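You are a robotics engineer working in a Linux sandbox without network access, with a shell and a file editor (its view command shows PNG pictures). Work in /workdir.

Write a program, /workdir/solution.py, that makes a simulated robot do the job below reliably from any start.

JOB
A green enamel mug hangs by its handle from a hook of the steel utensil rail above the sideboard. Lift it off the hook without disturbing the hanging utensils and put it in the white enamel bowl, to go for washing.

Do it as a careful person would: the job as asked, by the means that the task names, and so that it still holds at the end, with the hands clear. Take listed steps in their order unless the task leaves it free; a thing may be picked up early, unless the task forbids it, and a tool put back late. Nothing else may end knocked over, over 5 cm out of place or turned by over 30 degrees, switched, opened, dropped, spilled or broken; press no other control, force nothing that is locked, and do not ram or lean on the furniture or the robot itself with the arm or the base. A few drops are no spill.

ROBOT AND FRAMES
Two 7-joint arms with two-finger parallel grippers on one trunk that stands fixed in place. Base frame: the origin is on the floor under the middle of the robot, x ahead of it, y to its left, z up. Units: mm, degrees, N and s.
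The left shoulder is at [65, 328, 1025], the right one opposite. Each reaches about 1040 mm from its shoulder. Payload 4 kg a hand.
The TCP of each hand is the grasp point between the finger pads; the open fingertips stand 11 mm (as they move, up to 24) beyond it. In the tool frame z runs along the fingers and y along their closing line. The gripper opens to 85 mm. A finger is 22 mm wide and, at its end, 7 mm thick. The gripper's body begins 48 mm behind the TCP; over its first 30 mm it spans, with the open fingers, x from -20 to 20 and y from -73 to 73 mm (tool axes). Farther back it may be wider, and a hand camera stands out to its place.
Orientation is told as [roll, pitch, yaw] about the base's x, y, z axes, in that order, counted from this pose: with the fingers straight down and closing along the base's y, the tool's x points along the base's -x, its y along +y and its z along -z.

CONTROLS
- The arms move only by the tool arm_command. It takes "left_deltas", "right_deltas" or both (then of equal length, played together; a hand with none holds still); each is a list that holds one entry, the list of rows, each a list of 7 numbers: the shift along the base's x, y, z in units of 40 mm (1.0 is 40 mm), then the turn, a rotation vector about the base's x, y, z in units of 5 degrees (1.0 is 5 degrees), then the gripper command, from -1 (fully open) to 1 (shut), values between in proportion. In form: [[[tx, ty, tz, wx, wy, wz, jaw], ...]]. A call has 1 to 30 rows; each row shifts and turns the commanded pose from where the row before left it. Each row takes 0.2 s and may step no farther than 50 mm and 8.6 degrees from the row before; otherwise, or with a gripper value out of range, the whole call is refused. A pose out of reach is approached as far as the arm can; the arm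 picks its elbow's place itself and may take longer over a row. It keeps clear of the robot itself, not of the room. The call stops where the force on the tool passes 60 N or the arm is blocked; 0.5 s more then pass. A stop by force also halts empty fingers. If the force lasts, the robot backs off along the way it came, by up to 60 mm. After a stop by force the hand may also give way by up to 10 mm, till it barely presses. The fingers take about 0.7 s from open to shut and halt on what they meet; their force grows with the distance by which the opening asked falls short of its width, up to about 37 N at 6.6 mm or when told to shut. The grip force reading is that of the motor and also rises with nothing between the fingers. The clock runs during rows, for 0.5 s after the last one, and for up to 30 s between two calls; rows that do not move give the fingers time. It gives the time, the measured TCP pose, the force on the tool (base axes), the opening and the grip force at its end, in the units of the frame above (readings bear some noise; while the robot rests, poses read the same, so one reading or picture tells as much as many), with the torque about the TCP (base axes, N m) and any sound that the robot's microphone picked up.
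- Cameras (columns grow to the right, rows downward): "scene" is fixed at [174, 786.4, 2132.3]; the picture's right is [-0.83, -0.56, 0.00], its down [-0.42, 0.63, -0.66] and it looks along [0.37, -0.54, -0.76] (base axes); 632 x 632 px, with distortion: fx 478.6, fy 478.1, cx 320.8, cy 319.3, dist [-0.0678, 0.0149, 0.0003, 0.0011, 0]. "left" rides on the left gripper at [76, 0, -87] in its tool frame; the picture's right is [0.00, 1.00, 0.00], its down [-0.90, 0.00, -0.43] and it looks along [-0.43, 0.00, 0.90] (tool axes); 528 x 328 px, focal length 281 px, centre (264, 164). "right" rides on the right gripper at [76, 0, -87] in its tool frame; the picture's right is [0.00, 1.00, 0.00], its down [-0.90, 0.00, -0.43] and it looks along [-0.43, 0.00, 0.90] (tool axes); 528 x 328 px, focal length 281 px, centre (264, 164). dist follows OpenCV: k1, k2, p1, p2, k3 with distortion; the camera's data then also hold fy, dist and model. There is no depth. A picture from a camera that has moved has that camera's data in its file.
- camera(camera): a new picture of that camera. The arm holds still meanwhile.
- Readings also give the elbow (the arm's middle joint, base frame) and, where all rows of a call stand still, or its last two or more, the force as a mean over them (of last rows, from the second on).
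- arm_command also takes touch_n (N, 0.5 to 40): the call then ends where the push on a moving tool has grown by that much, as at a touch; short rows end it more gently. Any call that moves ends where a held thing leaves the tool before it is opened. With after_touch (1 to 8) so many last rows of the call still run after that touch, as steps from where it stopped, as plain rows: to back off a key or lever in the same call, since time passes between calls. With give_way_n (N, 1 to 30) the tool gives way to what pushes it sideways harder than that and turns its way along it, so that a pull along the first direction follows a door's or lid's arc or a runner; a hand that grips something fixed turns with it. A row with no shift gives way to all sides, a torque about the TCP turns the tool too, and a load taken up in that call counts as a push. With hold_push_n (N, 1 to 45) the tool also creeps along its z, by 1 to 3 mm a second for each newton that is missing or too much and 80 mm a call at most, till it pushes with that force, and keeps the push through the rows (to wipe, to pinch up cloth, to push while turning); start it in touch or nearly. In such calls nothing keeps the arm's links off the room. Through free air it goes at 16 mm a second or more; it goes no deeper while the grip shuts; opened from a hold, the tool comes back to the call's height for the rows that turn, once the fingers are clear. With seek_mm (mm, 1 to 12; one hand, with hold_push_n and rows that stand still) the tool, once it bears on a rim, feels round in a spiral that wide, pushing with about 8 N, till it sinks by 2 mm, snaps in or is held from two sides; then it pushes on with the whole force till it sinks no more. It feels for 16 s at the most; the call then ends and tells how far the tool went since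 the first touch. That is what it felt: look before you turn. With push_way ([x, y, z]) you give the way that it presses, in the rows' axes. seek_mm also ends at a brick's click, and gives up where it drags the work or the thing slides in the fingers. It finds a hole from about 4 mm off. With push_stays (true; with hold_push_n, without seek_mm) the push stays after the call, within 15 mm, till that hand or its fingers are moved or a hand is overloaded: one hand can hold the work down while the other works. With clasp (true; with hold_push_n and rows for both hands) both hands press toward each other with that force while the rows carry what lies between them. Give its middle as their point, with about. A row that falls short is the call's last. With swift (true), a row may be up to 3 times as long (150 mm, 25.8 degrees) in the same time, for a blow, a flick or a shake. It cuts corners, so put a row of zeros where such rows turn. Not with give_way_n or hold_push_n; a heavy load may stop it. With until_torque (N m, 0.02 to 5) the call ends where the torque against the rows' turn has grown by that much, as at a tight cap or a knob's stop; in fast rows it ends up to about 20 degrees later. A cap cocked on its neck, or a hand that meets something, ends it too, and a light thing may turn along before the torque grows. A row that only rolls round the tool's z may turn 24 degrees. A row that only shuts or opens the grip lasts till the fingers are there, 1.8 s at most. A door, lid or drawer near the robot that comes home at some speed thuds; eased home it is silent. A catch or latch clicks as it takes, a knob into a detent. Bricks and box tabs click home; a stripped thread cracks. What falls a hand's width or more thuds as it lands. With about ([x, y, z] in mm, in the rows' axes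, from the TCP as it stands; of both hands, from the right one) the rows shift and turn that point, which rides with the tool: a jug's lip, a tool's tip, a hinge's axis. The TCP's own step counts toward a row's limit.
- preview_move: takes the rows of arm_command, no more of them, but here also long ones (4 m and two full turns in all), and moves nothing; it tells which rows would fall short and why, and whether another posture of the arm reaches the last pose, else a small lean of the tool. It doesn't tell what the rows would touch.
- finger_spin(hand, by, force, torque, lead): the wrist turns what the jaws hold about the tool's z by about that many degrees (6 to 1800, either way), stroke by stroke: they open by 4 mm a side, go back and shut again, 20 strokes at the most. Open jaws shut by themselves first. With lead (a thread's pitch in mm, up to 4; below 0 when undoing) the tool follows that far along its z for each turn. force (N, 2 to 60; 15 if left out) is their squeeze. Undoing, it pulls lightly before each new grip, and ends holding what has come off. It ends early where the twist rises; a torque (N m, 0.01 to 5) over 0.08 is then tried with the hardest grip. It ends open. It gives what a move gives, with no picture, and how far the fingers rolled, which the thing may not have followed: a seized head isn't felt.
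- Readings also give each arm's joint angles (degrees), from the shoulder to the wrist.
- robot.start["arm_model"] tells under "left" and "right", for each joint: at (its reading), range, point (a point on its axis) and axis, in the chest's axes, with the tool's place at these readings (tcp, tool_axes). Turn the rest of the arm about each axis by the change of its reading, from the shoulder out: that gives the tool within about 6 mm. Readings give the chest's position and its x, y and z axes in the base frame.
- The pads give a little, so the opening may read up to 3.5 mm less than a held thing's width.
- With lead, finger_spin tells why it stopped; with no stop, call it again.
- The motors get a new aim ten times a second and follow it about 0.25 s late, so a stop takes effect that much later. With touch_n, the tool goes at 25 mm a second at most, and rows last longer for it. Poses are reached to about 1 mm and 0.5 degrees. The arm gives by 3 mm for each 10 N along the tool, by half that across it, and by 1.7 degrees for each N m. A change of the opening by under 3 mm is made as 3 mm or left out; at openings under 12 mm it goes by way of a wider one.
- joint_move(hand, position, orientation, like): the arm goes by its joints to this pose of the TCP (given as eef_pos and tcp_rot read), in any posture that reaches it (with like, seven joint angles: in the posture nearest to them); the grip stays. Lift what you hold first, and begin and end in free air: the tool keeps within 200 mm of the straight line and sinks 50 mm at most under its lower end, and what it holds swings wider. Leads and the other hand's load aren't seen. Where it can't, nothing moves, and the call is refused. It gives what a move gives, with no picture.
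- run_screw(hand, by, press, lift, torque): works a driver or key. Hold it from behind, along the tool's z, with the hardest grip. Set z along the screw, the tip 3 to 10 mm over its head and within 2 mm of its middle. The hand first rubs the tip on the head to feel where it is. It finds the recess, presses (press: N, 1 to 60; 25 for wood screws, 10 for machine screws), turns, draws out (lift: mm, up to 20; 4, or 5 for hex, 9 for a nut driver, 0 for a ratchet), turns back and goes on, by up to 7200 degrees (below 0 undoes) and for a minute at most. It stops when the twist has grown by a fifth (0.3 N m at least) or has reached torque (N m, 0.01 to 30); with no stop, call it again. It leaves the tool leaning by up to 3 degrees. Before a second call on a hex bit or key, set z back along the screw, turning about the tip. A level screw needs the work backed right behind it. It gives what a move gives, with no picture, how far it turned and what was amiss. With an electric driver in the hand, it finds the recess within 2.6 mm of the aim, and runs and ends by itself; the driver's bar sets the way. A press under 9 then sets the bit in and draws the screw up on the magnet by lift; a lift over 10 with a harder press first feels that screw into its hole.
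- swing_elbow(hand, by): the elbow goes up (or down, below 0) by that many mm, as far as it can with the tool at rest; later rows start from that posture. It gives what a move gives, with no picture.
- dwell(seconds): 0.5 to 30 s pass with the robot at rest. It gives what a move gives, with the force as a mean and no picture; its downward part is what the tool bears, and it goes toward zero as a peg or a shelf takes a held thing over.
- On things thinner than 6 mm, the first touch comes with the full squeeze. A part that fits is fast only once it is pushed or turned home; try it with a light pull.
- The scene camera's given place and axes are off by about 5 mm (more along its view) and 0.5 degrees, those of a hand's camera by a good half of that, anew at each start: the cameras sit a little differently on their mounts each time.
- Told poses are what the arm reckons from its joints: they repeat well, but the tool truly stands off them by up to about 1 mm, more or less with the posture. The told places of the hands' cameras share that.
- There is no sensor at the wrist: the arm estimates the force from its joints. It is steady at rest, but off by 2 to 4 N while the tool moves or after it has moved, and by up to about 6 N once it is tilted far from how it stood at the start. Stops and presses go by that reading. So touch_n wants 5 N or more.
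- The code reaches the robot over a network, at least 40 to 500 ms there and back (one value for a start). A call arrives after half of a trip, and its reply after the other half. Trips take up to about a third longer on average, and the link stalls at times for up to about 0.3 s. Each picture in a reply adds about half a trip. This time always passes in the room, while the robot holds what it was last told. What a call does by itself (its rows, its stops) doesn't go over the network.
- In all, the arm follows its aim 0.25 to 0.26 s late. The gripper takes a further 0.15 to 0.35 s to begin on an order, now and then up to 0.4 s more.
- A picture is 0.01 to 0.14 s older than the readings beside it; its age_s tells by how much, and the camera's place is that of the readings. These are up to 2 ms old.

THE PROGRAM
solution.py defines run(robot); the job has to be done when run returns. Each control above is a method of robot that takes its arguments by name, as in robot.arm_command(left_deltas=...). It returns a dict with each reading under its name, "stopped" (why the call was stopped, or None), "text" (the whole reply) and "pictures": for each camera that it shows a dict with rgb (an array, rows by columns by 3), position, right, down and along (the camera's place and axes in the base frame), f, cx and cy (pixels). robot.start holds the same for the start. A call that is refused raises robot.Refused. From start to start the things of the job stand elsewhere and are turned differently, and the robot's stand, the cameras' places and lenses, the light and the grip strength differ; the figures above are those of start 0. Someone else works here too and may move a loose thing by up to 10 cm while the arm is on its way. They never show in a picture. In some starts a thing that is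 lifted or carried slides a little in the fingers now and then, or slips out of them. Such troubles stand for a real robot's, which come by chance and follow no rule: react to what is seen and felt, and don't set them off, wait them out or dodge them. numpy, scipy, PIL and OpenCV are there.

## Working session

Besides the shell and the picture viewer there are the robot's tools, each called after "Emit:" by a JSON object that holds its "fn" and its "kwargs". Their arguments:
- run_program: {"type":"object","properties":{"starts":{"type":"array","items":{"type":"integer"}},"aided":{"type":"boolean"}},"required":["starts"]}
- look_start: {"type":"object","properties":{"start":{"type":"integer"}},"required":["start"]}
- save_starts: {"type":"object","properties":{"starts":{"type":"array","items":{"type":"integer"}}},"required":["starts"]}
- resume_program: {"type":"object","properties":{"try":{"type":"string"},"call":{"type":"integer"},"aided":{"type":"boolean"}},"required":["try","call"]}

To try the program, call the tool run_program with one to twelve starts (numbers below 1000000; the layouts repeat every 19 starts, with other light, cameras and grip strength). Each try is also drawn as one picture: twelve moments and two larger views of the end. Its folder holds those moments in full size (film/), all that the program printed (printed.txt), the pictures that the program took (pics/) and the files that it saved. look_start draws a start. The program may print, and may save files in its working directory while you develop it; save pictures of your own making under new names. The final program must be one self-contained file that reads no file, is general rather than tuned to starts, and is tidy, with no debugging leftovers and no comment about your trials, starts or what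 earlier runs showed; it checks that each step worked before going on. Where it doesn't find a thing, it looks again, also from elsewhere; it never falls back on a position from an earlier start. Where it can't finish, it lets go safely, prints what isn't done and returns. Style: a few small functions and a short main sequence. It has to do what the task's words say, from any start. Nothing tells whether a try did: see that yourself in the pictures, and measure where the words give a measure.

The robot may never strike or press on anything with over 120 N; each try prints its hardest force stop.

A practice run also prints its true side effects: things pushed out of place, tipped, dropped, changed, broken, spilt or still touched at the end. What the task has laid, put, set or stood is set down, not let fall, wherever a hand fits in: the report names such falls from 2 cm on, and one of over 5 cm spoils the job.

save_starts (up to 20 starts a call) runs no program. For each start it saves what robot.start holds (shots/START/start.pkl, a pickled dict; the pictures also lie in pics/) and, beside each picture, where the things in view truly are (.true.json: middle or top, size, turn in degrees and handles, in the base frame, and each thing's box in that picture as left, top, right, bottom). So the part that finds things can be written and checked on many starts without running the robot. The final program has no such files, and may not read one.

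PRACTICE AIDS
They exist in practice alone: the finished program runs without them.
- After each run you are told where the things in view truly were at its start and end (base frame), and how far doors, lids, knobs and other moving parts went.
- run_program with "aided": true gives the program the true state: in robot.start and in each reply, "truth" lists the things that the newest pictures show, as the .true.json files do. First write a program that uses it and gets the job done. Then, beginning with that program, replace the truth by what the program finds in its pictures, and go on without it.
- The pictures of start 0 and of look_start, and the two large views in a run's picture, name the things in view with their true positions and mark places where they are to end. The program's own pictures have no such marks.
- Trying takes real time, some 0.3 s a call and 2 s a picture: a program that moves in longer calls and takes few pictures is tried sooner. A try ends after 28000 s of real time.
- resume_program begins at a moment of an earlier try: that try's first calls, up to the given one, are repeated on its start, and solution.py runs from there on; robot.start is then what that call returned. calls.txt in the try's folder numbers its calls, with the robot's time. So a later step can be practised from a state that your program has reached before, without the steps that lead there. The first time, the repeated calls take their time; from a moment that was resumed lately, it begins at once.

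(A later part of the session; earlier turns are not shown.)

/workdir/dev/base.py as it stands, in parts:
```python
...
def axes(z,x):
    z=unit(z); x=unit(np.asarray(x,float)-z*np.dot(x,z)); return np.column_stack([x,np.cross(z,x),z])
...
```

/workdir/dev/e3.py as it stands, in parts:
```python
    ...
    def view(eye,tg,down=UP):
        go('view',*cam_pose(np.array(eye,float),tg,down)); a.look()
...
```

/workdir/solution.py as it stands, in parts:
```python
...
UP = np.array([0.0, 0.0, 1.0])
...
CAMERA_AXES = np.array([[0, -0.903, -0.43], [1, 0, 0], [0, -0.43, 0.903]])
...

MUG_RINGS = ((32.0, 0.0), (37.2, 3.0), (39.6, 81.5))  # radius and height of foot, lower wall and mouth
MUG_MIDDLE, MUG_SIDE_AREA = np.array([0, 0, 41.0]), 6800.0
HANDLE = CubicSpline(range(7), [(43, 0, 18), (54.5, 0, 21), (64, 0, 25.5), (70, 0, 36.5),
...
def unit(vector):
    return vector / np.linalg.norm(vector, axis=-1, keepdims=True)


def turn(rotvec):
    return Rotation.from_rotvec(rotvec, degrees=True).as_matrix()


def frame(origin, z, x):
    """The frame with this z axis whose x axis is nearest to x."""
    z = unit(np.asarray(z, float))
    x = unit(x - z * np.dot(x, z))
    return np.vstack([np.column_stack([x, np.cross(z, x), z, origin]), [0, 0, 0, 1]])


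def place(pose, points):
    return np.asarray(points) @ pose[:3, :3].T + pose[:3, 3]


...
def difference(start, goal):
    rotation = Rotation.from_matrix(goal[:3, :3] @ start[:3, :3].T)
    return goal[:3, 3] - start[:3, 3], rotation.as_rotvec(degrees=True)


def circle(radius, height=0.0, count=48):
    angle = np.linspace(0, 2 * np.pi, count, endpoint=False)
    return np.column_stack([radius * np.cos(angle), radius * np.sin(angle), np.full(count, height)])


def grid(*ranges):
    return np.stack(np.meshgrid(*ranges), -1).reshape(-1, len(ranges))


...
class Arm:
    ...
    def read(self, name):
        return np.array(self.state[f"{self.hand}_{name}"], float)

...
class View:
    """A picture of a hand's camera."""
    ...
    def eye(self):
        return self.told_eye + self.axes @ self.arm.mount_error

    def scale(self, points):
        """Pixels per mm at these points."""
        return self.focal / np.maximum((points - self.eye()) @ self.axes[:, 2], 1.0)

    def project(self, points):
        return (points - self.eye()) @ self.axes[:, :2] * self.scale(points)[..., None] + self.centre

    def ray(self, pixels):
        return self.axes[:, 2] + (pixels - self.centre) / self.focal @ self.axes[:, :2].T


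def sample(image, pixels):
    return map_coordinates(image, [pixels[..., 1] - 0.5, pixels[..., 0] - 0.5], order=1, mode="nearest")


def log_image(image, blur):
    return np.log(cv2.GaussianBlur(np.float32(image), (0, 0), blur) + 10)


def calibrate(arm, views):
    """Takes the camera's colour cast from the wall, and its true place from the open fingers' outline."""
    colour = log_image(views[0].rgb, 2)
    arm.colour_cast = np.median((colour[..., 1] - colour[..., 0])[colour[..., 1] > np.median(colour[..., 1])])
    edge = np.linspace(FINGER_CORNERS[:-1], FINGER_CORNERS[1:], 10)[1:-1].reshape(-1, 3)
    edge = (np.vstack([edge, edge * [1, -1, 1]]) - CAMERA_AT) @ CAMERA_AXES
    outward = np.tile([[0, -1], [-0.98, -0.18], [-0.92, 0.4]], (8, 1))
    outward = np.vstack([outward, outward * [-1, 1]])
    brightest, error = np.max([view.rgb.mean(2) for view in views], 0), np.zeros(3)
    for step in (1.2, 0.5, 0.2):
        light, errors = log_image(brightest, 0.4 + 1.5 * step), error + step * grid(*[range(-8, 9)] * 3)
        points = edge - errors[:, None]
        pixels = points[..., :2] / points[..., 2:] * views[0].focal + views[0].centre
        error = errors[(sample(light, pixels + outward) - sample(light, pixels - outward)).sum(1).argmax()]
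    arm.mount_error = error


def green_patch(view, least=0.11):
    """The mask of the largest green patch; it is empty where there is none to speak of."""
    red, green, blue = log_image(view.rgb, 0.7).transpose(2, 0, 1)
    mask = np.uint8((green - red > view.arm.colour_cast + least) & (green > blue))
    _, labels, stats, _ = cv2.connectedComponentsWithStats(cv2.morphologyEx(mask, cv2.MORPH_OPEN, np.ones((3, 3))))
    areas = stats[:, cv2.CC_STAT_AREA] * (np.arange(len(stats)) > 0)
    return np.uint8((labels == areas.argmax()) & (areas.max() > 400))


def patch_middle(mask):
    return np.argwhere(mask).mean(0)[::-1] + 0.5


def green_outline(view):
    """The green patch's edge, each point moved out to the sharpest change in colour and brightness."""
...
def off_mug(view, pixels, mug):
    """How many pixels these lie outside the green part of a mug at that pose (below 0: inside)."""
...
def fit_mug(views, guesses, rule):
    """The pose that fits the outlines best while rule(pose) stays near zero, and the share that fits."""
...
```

Emit:
{"fn": "run_program", "kwargs": {"starts": [100,101,110]}}

```text
start 100: the program ran to its end; ended at 42 s after 24 calls; force stops 0; side effects: none; picture: runs/011_start100/film.png
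truly, at the start (base frame, mm): enamel mug middle [666.0, 337.0, 1558.0], turned 89.0 degrees; enamel bowl middle [331.0, 222.0, 886.0], turned -77.0 degrees; hibiscus drawer middle [585.0, 528.0, 1164.0], slid to 0.0 (shut 0.0, open 117.0); lantern middle [360.0, 550.0, 971.0], turned -90.0 degrees; mace drawer middle [585.0, 528.0, 1064.0], slid to 0.0 (shut 0.0, open 117.0); lantern charger middle [520.0, 300.0, 870.0], turned -90.0 degrees; lantern switch middle [311.0, 532.0, 900.0], turned to -9.0 degrees (shut -9.0, open 9.0); cardamom drawer middle [585.0, 528.0, 1264.0], slid to 0.0 (shut 0.0, open 117.0); dispenser bottle middle [612.0, -610.0, 1114.0], turned -115.0 degrees; lantern charger plug middle [708.0, 320.0, 1000.0], turned -90.0 degrees; lantern charger wall switch middle [707.0, 254.0, 999.0], turned to 9.0 degrees (shut -9.0, open 9.0); selim pod drawer middle [585.0, 528.0, 1364.0], slid to 0.0 (shut 0.0, open 117.0); lantern charger cord middle [664.0, 317.0, 888.0]; sprung minus contact middle [474.0, 50.0, 893.0], slid to -0.0 (shut 0.0, open 4.0); rechargeable cell middle [341.0, 52.0, 871.0], turned -10.0 degrees; lemon grass drawer middle [585.0, 663.0, 1164.0], slid to 0.0 (shut 0.0, open 117.0)
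truly, at the end (base frame, mm): enamel mug middle [322.0, 227.0, 900.0], turned 142.0 degrees; enamel bowl middle [331.0, 222.0, 886.0], turned -77.0 degrees; rechargeable cell middle [341.0, 52.0, 871.0], turned -10.0 degrees; cell charger middle [520.0, 50.0, 878.0], turned -90.0 degrees; lantern charger middle [520.0, 300.0, 870.0], turned -90.0 degrees; dispenser bottle middle [612.0, -610.0, 1114.0], turned -115.0 degrees; match drawer middle [400.0, 147.0, 721.0], slid to 0.0 (shut 0.0, open 281.0); cell charger plug middle [708.0, 100.0, 1000.0], turned -90.0 degrees; lantern charger wall switch middle [707.0, 254.0, 999.0], turned to 9.0 degrees (shut -9.0, open 9.0); cell charger cord middle [664.0, 89.0, 888.0]; lantern charger plug middle [708.0, 320.0, 1000.0], turned -90.0 degrees; lantern switch middle [311.0, 532.0, 900.0], turned to -9.0 degrees (shut -9.0, open 9.0); lantern middle [360.0, 550.0, 971.0], turned -90.0 degrees; cell charger wall switch middle [707.0, 34.0, 999.0], turned to 9.0 degrees (shut -9.0, open 9.0); lantern charger cord middle [664.0, 317.0, 888.0]; mace drawer middle [585.0, 528.0, 1064.0], slid to 0.0 (shut 0.0, open 117.0)
truly, parts that move: hibiscus drawer slides from 0 (shut) to 117 (open) mm: 0 at the start, 0 to 0 on the way, 0 at the end; mace drawer slides from 0 (shut) to 117 (open) mm: 0 at the start, 0 to 0 on the way, 0 at the end; lantern switch turns from -9 (shut) to 9 (open) degrees: -9 at the start, -9 to -9 on the way, -9 at the end; cardamom drawer slides from 0 (shut) to 117 (open) mm: 0 at the start, 0 to 0 on the way, 0 at the end; lantern charger wall switch turns from -9 (shut) to 9 (open) degrees: 9 at the start, 9 to 9 on the way, 9 at the end; selim pod drawer slides from 0 (shut) to 117 (open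) mm: 0 at the start, 0 to 0 on the way, 0 at the end; sprung minus contact slides from 0 (shut) to 4 (open) mm: -0 at the start, -0 to -0 on the way, -0 at the end; lemon grass drawer slides from 0 (shut) to 117 (open) mm: 0 at the start, 0 to 0 on the way, 0 at the end
bowl left [331.7 219.8 908.8] 1.0
mug [ 663.   368.3 1523.9] 0.93
mug [ 665.3  370.2 1526. ] 0.74 [ 2.2  0.7 -3.2]
mug [ 665.7  369.  1526.8] 0.65 [ 1.4  2.3 -4.4]
rim [331.3 224.6 917.8] 0.91
held [ 0.9  0.5 -4.1] 36.3 0.38
below 0.45
touch 0.2 77.3
rim [331.3 223.8 916.9] 0.93
green 445 [-40.2  30.8   0. ]
Done: the mug is in the bowl.

start 101: the program ran to its end; ended at 70 s after 32 calls; force stops 0; side effects: none; picture: runs/011_start101/film.png
truly, at the start (base frame, mm): enamel mug middle [666.0, 386.0, 1558.0], turned 89.0 degrees; enamel bowl middle [334.0, 270.0, 886.0], turned -93.0 degrees; dispenser bottle middle [612.0, -560.0, 1114.0], turned -115.0 degrees; lantern charger middle [520.0, 350.0, 870.0], turned -90.0 degrees; hibiscus drawer middle [585.0, 578.0, 1164.0], slid to 0.0 (shut 0.0, open 117.0); mace drawer middle [585.0, 578.0, 1064.0], slid to 0.0 (shut 0.0, open 117.0); lantern middle [360.0, 600.0, 971.0], turned -90.0 degrees; lantern switch middle [311.0, 582.0, 900.0], turned to -9.0 degrees (shut -9.0, open 9.0); sprung minus contact middle [474.0, 100.0, 893.0], slid to -0.0 (shut 0.0, open 4.0); cardamom drawer middle [585.0, 578.0, 1264.0], slid to 0.0 (shut 0.0, open 117.0); rechargeable cell middle [341.0, 102.0, 871.0], turned -10.0 degrees; lantern charger plug middle [708.0, 370.0, 1000.0], turned -90.0 degrees; lantern charger wall switch middle [707.0, 304.0, 999.0], turned to 9.0 degrees (shut -9.0, open 9.0); lantern charger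 cord middle [664.0, 367.0, 888.0]; cell charger middle [520.0, 100.0, 878.0], turned -90.0 degrees; cell charger plug middle [708.0, 150.0, 1000.0], turned -90.0 degrees
truly, at the end (base frame, mm): enamel mug middle [327.0, 278.0, 900.0], turned 140.0 degrees; enamel bowl middle [334.0, 270.0, 886.0], turned -93.0 degrees; dispenser bottle middle [612.0, -560.0, 1114.0], turned -115.0 degrees; potato masher middle [666.0, 190.0, 1479.0], turned -180.0 degrees; whisk middle [663.0, 83.0, 1462.0], turned 92.0 degrees; selim pod drawer middle [585.0, 578.0, 1364.0], slid to 0.0 (shut 0.0, open 117.0); coriander drawer middle [585.0, 578.0, 1464.0], slid to 0.0 (shut 0.0, open 117.0); cardamom drawer middle [585.0, 578.0, 1264.0], slid to 0.0 (shut 0.0, open 117.0); bay leaf drawer middle [585.0, 578.0, 1564.0], slid to 0.0 (shut 0.0, open 117.0); turner middle [660.0, -10.0, 1446.0], turned 180.0 degrees; hibiscus drawer middle [585.0, 578.0, 1164.0], slid to 0.0 (shut 0.0, open 117.0)
truly, parts that move: hibiscus drawer slides from 0 (shut) to 117 (open) mm: 0 at the start, 0 to 0 on the way, 0 at the end; mace drawer slides from 0 (shut) to 117 (open) mm: 0 at the start, 0 to 0 on the way, 0 at the end; lantern switch turns from -9 (shut) to 9 (open) degrees: -9 at the start, -9 to -9 on the way, -9 at the end; sprung minus contact slides from 0 (shut) to 4 (open) mm: -0 at the start, -0 to -0 on the way, -0 at the end; cardamom drawer slides from 0 (shut) to 117 (open) mm: 0 at the start, 0 to 0 on the way, 0 at the end; lantern charger wall switch turns from -9 (shut) to 9 (open) degrees: 9 at the start, 9 to 9 on the way, 9 at the end; selim pod drawer slides from 0 (shut) to 117 (open) mm: 0 at the start, 0 to 0 on the way, 0 at the end; coriander drawer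 slides from 0 (shut) to 117 (open) mm: 0 at the start, 0 to 0 on the way, 0 at the end
bowl left [335.1 270.1 913.3] 1.0
mug [ 664.5  415.9 1522.8] 0.92
mug [ 665.7  418.1 1525.2] 0.81 [-1.4 -2.2 -1.4]
mug [ 665.4  416.8 1526.4] 0.75 [-2.1 -0.2 -2.3]
rim [335.4 270.1 918.4] 0.94
held [ 2.9  1.9 -3.6] 33.2 0.47
below 0.6
touch 6.6 77.5
rim [333.  271.7 915.1] 0.98
green 450 [-159.8  260.1    0. ]
Not done, the mug is not in the bowl: the mug was not found.

start 110: the program ran to its end; ended at 38 s after 16 calls; force stops 0; side effects: none; picture: runs/011_start110/film.png
truly, at the start (base frame, mm): enamel mug middle [709.0, -516.0, 1558.0], turned 44.0 degrees; enamel bowl middle [537.0, -250.0, 886.0], turned 47.0 degrees; rechargeable cell middle [278.0, -487.0, 871.0], turned -55.0 degrees; sprung minus contact middle [370.0, -582.0, 893.0], slid to -0.0 (shut 0.0, open 4.0); lantern charger middle [580.0, -438.0, 870.0], turned -135.0 degrees; lantern middle [643.0, -148.0, 971.0], turned -135.0 degrees; lantern switch middle [596.0, -127.0, 900.0], turned to -9.0 degrees (shut -9.0, open 9.0); cell charger middle [403.0, -615.0, 878.0], turned -135.0 degrees; hibiscus drawer middle [787.0, -324.0, 1164.0], slid to 0.0 (shut 0.0, open 117.0); mace drawer middle [787.0, -324.0, 1064.0], slid to 0.0 (shut 0.0, open 117.0); match drawer middle [387.0, -462.0, 721.0], slid to 0.0 (shut 0.0, open 281.0); cardamom drawer middle [787.0, -324.0, 1264.0], slid to 0.0 (shut 0.0, open 117.0); lantern charger cord middle [694.0, -529.0, 888.0]
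truly, at the end (base frame, mm): enamel mug middle [709.0, -516.0, 1558.0], turned 44.0 degrees; enamel bowl middle [537.0, -250.0, 886.0], turned 47.0 degrees; potato masher middle [570.0, -655.0, 1479.0], turned 135.0 degrees; whisk middle [492.0, -728.0, 1462.0], turned 47.0 degrees; turner middle [425.0, -792.0, 1446.0], turned 135.0 degrees; coriander drawer middle [787.0, -324.0, 1464.0], slid to 0.0 (shut 0.0, open 117.0); bay leaf drawer middle [787.0, -324.0, 1564.0], slid to 0.0 (shut 0.0, open 117.0); selim pod drawer middle [787.0, -324.0, 1364.0], slid to 0.0 (shut 0.0, open 117.0)
truly, parts that move: sprung minus contact slides from 0 (shut) to 4 (open) mm: -0 at the start, -0 to -0 on the way, -0 at the end; lantern switch turns from -9 (shut) to 9 (open) degrees: -9 at the start, -9 to -9 on the way, -9 at the end; hibiscus drawer slides from 0 (shut) to 117 (open) mm: 0 at the start, 0 to 0 on the way, 0 at the end; mace drawer slides from 0 (shut) to 117 (open) mm: 0 at the start, 0 to 0 on the way, 0 at the end; match drawer slides from 0 (shut) to 281 (open) mm: 0 at the start, 0 to 0 on the way, 0 at the end; cardamom drawer slides from 0 (shut) to 117 (open) mm: 0 at the start, 0 to 0 on the way, 0 at the end; selim pod drawer slides from 0 (shut) to 117 (open) mm: 0 at the start, 0 to 0 on the way, 0 at the end; coriander drawer slides from 0 (shut) to 117 (open) mm: 0 at the start, 0 to 0 on the way, 0 at the end
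bowl left [847.7 494.5 832.9] 0.41
bowl right [ 528.5 -246.9  918.6] 0.85
mug [ 827.6 -509.3 1586.7] 0.34
mug [ 730.5 -542.9 1504.7] 0.34
mug [ 519.3 -417.9 1509.4] 0.07
Not done, the mug is not in the bowl: the mug was not found.
```

```bash
cd /workdir/dev; cat > pm.py <<'E'
import sys,glob,cv2,numpy as np
# pm.py scale cols dir:idx,idx ...   montage of a try's hand pictures
sc=float(sys.argv[1]); cols=int(sys.argv[2]); ims=[]
for a in sys.argv[3:]:
    d,_,ix=a.partition(':'); fs=[f for f in sorted(glob.glob(f'/workdir/runs/{d}/pics/*.png')) if '/000_' not in f and 'scene' not in f]
    for i in (map(int,ix.split(',')) if ix else range(len(fs))):
        im=cv2.resize(cv2.imread(fs[i]),None,fx=sc,fy=sc,interpolation=cv2.INTER_AREA if sc<1 else cv2.INTER_CUBIC); cv2.putText(im,'%s %d'%(d.split('start')[1],i),(4,16),0,.55,(0,255,255),2); ims.append(im)
while len(ims)%cols: ims.append(ims[0]*0)
cv2.imwrite('/workdir/dev/v.png',np.vstack([np.hstack(ims[i:i+cols]) for i in range(0,len(ims),cols)]))
E
python pm.py .75 4 011_start110:1,2,3,4,5,6 011_start101:7 011_start100:7
```

```text
(no output)
```

View /workdir/dev/v.png

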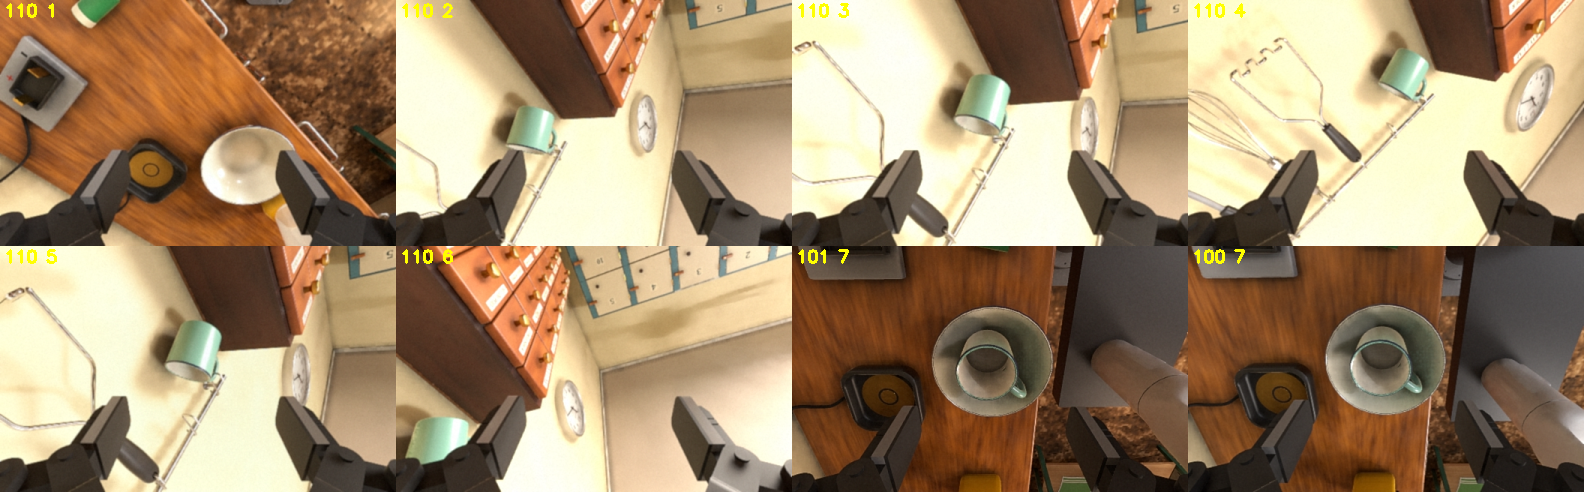

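```bash
cd /workdir/dev; cat > off.py <<'E'
import sys,glob,json,pickle,time; sys.path.insert(0,'/workdir')
import numpy as np,cv2
import solution as S
from solution import *
np.set_printoptions(precision=1,suppress=True,linewidth=170)
class Fake:
    def __init__(s): s.mount_error=np.zeros(3); s.colour_cast=0.; s.held=False
    def holds_mug(s): return s.held
def load(d,arm=None):
    arm=arm or Fake(); V=[]
    for f in sorted(glob.glob(f'/workdir/runs/{d}/pics/*.png')):
        if '/000_' in f or 'scene' in f: continue
        p=json.load(open(f[:-4]+'.json')); p['rgb']=cv2.imread(f)[...,::-1].copy(); V.append(View(arm,p))
    return arm,V
def hang(start):
    t={x['name']:x for x in json.load(open(f'/workdir/shots/{start%19}/pics/000_scene.true.json'))['things']}
    m=t['enamel mug']; Z=turn(UP*(m['yaw']-89)); k=np.radians(21)
    a=Z@[0,-np.cos(k),np.sin(k)]; h=Z@[0,np.sin(k),np.cos(k)]
    return frame(np.array(m['centre'])-41*a-19.5*h,a,h),np.array(t['enamel bowl']['centre'])+[0,0,30]
def sets():
    "the views of the hanging mug in every try"
    for d in sorted(glob.glob('/workdir/runs/*')):
        n=d.split('/')[-1]
        if n<'009' or not glob.glob(d+'/pics/00[1-9]*'): continue
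        arm,V=load(n); i=next((i for i,v in enumerate(V) if v.axes[2,2]>.3),None)
        if i is not None: yield n,int(n.split('start')[1]),arm,V[i:i+4],V
def draw(v,mug,S=1):
    im=cv2.resize(v.rgb[...,::-1],None,fx=S,fy=S,interpolation=cv2.INTER_CUBIC)
    if mug is not None:
        g=grid(np.arange(528.)+.5,np.arange(328.)+.5); d=np.concatenate([off_mug(v,g[i:i+20000],mug) for i in range(0,len(g),20000)]).reshape(328,528)
        d=cv2.resize(d,None,fx=S,fy=S); im[abs(d)<.5/S]=(0,0,255)
    for q in green_outline(v): cv2.circle(im,(int(q[0]*S),int(q[1]*S)),0,(255,0,0),-1)
    return im
E
cat > t10.py <<'E'
from off import *
np.set_printoptions(precision=2)
for n,st,arm,V,_ in sets():
    T,B=hang(st); v=V[1]; c=log_image(v.rgb,1.2); g=c[...,1]-c[...,0]; calibrate(arm,V[:2])
    # across the mug, from the underside to the top
    e=unit(v.eye()-place(T,MUG_MIDDLE)); s=unit(np.cross(T[:3,2],e)); s*=np.sign(s[2]); e=np.cross(s,T[:3,2]); e*=np.sign(e@(v.eye()-T[:3,3]))
    a=np.radians([-65,-45,0,45]); P=place(T,MUG_MIDDLE)+38*(np.outer(np.cos(a),e)+np.outer(np.sin(a),s))
    ok=(v.rgb.max(2)<245)&(c[...,1]>np.log(100)); ring=v.project(place(T,MUG_MIDDLE))+circle(62*v.scale(T[:3,3]),count=60)[:,:2]
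    print(n,'cast %.2f unsat %.2f fing %.2f ring90 %.2f sat %.2f'%(arm.colour_cast,np.median(g[ok]),np.median(g[280:320,100:150]),np.percentile(sample(g,ring),85),(v.rgb.max(2)>=250).mean()),sample(g,v.project(P)))
E
python t10.py
```

```text
009_start1 cast -0.10 unsat -0.12 fing -0.15 ring90 -0.11 sat 0.00 [-0.08  0.06  0.25  0.27]
009_start15 cast -0.15 unsat -0.15 fing -0.12 ring90 -0.14 sat 0.00 [-0.07  0.07  0.25  0.26]
009_start2 cast -0.01 unsat -0.03 fing 0.00 ring90 -0.01 sat 0.00 [-0.01  0.18  0.35  0.37]
010_start18 cast -0.13 unsat -0.14 fing -0.13 ring90 -0.11 sat 0.00 [-0.04  0.04  0.23  0.14]
010_start23 cast -0.11 unsat -0.12 fing -0.14 ring90 -0.10 sat 0.00 [-0.02  0.05  0.24  0.24]
010_start29 cast -0.12 unsat -0.12 fing -0.14 ring90 -0.10 sat 0.00 [0.02 0.05 0.27 0.25]
010_start3 cast -0.10 unsat -0.11 fing -0.11 ring90 -0.11 sat 0.00 [-0.01  0.05  0.26  0.26]
010_start31 cast -0.12 unsat -0.13 fing -0.16 ring90 -0.10 sat 0.00 [-0.02  0.06  0.24  0.25]
010_start49 cast -0.15 unsat -0.15 fing -0.14 ring90 -0.13 sat 0.01 [-0.08  0.01  0.24  0.22]
010_start5 cast -0.13 unsat -0.13 fing -0.13 ring90 -0.11 sat 0.00 [-0.02  0.05  0.24  0.23]
010_start9 cast -0.13 unsat -0.13 fing -0.13 ring90 -0.12 sat 0.00 [-0.01  0.05  0.25  0.25]
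011_start100 cast -0.10 unsat -0.11 fing -0.10 ring90 -0.10 sat 0.00 [-0.02  0.07  0.26  0.23]
011_start101 cast -0.17 unsat -0.18 fing -0.18 ring90 -0.16 sat 0.00 [-0.06  0.    0.17  0.15]
011_start110 cast -0.00 unsat -0.14 fing -0.14 ring90 -0.00 sat 0.46 [-0.02  0.06  0.22  0.1 ]
```

```bash
cd /workdir; python - <<'E'
s=open('solution.py').read()
s=s.replace('''    colour = log_image(views[0].rgb, 2)
    arm.colour_cast = np.median((colour[..., 1] - colour[..., 0])[colour[..., 1] > np.median(colour[..., 1])])
''','''    pixels = np.vstack([cv2.blur(view.rgb, (5, 5)).reshape(-1, 3) for view in views[:2]]) + 10.0
    wall = pixels[(pixels[:, 1] > 0.55 * np.percentile(pixels[:, 1], 80)) & (pixels.max(1) < 10 + CLIPPED)]
    arm.colour_cast = np.percentile(np.log(wall[:, 1] / wall[:, 0]), 65)
''')
s=s.replace("(green > blue))","(green > blue) & (view.rgb[..., 0] < CLIPPED))")
s=s.replace("\nMUG_RINGS =","CLIPPED = 240  # brighter pixels tell nothing about colour\n\nMUG_RINGS =",1)
open('solution.py','w').write(s)
E
cd dev; cat > t11.py <<'E'
from off import *
ims=[];E=[]
for n,st,arm,V,_ in sets():
    if len(sys.argv)>1 and not any(k in n for k in sys.argv[1:]): continue
    T,B=hang(st); calibrate(arm,V[:1]); mask=green_patch(V[0]); middle=V[0].eye()+V[0].ray(patch_middle(mask))*V[0].focal*np.sqrt(MUG_SIDE_AREA/mask.sum()); o=[n,'rough',middle-place(T,MUG_MIDDLE)]
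    calibrate(arm,V[:2]); m,q=fit_mug(V[:2],[frame(middle-41*a,a,UP) for a in unit(circle(1,.4,8))],hanging); d=np.linalg.norm(difference(T,m),axis=1); o+=['%.2f'%arm.colour_cast,d,'%.2f'%q]
    for k in (3,4):
        calibrate(arm,V[:k]); m,q=fit_mug(V[:k],[m],hanging); o+=['%.2f'%q]
    R=V[3].axes@CAMERA_AXES.T; d=(place(m,[0,0,64])-place(T,[0,0,64]))@R; E.append(d); print(*o,d,difference(T,m)[1])
    ims.append(np.vstack([draw(v,m)[10:250,140:400] for v in V]))
print(np.mean(E,0),np.std(E,0)); cv2.imwrite('v.png',np.hstack(ims[-6:]))
E
python t11.py
```

```text
009_start1 rough [-8.9  2.   1.8] -0.10 [5.6 0.5] 0.84 0.75 0.67 [1.  2.5 1.3] [ 0.   0.8 -0.9]
009_start15 rough [-10.1   7.9  -2.6] -0.14 [1.  0.9] 0.90 0.82 0.86 [ 0.8  1.5 -0.6] [ 0.  -0.3 -0.1]
009_start2 rough [-15.5  -2.    3.4] -0.01 [3.1 2. ] 0.88 0.80 0.67 [-1.1  2.1 -0.5] [ 0.6 -0.8 -0.2]
010_start18 rough [-13.3   7.2  -4.8] -0.13 [5.8 0.6] 0.83 0.72 0.69 [ 1.3 -0.4 -0.1] [ 0.6 -0.3  0. ]
010_start23 rough [-13.9  -0.8   0.1] -0.11 [2.4 1.1] 0.95 0.76 0.67 [-0.3  1.1 -0.7] [ 0.4  0.2 -0.6]
010_start29 rough [-13.2   0.7  -6.4] -0.11 [4.  1.1] 0.82 0.68 0.71 [1.  0.4 0.4] [ 0.3 -0.   0.3]
010_start3 rough [-13.2  -5.    1.5] -0.10 [3.6 0.2] 0.84 0.70 0.62 [-1.1  0.3 -1.8] [ 1.2  0.1 -0.3]
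010_start31 rough [-13.6   4.2  -0.5] -0.12 [4.  2.4] 0.94 0.85 0.77 [2.4 1.4 1.7] [0.  0.3 0.6]
010_start49 rough [-16.5   1.5  -1.3] -0.15 [1.9 1.1] 0.82 0.78 0.69 [0.6 1.6 0.7] [0.4 0.  0.1]
010_start5 rough [-15.1   0.9  -2.2] -0.12 [1.3 1.1] 0.92 0.83 0.78 [ 1.7  2.1 -2.2] [-0.6  0.3 -1.3]
010_start9 rough [-19.4  -2.3  -2.4] -0.13 [2.3 1.1] 0.89 0.79 0.74 [ 1.2  1.2 -0.9] [ 0.3 -0.5 -0.5]
011_start100 rough [-13.9   0.6  -0.1] -0.10 [3.  1.1] 0.87 0.72 0.63 [-0.1  1.7  0.5] [ 0.4 -0.4 -0.4]
011_start101 rough [-12.4  -0.7  -2.7] -0.17 [2.8 1.1] 0.92 0.81 0.70 [-0.4  1.1 -0.9] [ 0.6  0.1 -0.6]
011_start110 rough [-5.6  6.8 -1.8] -0.13 [2.2 2.3] 0.71 0.72 0.65 [2.3 1.1 0.4] [-1.4  1.1 -1.3]
[ 0.7  1.3 -0.2] [1.1 0.8 1.1]
```

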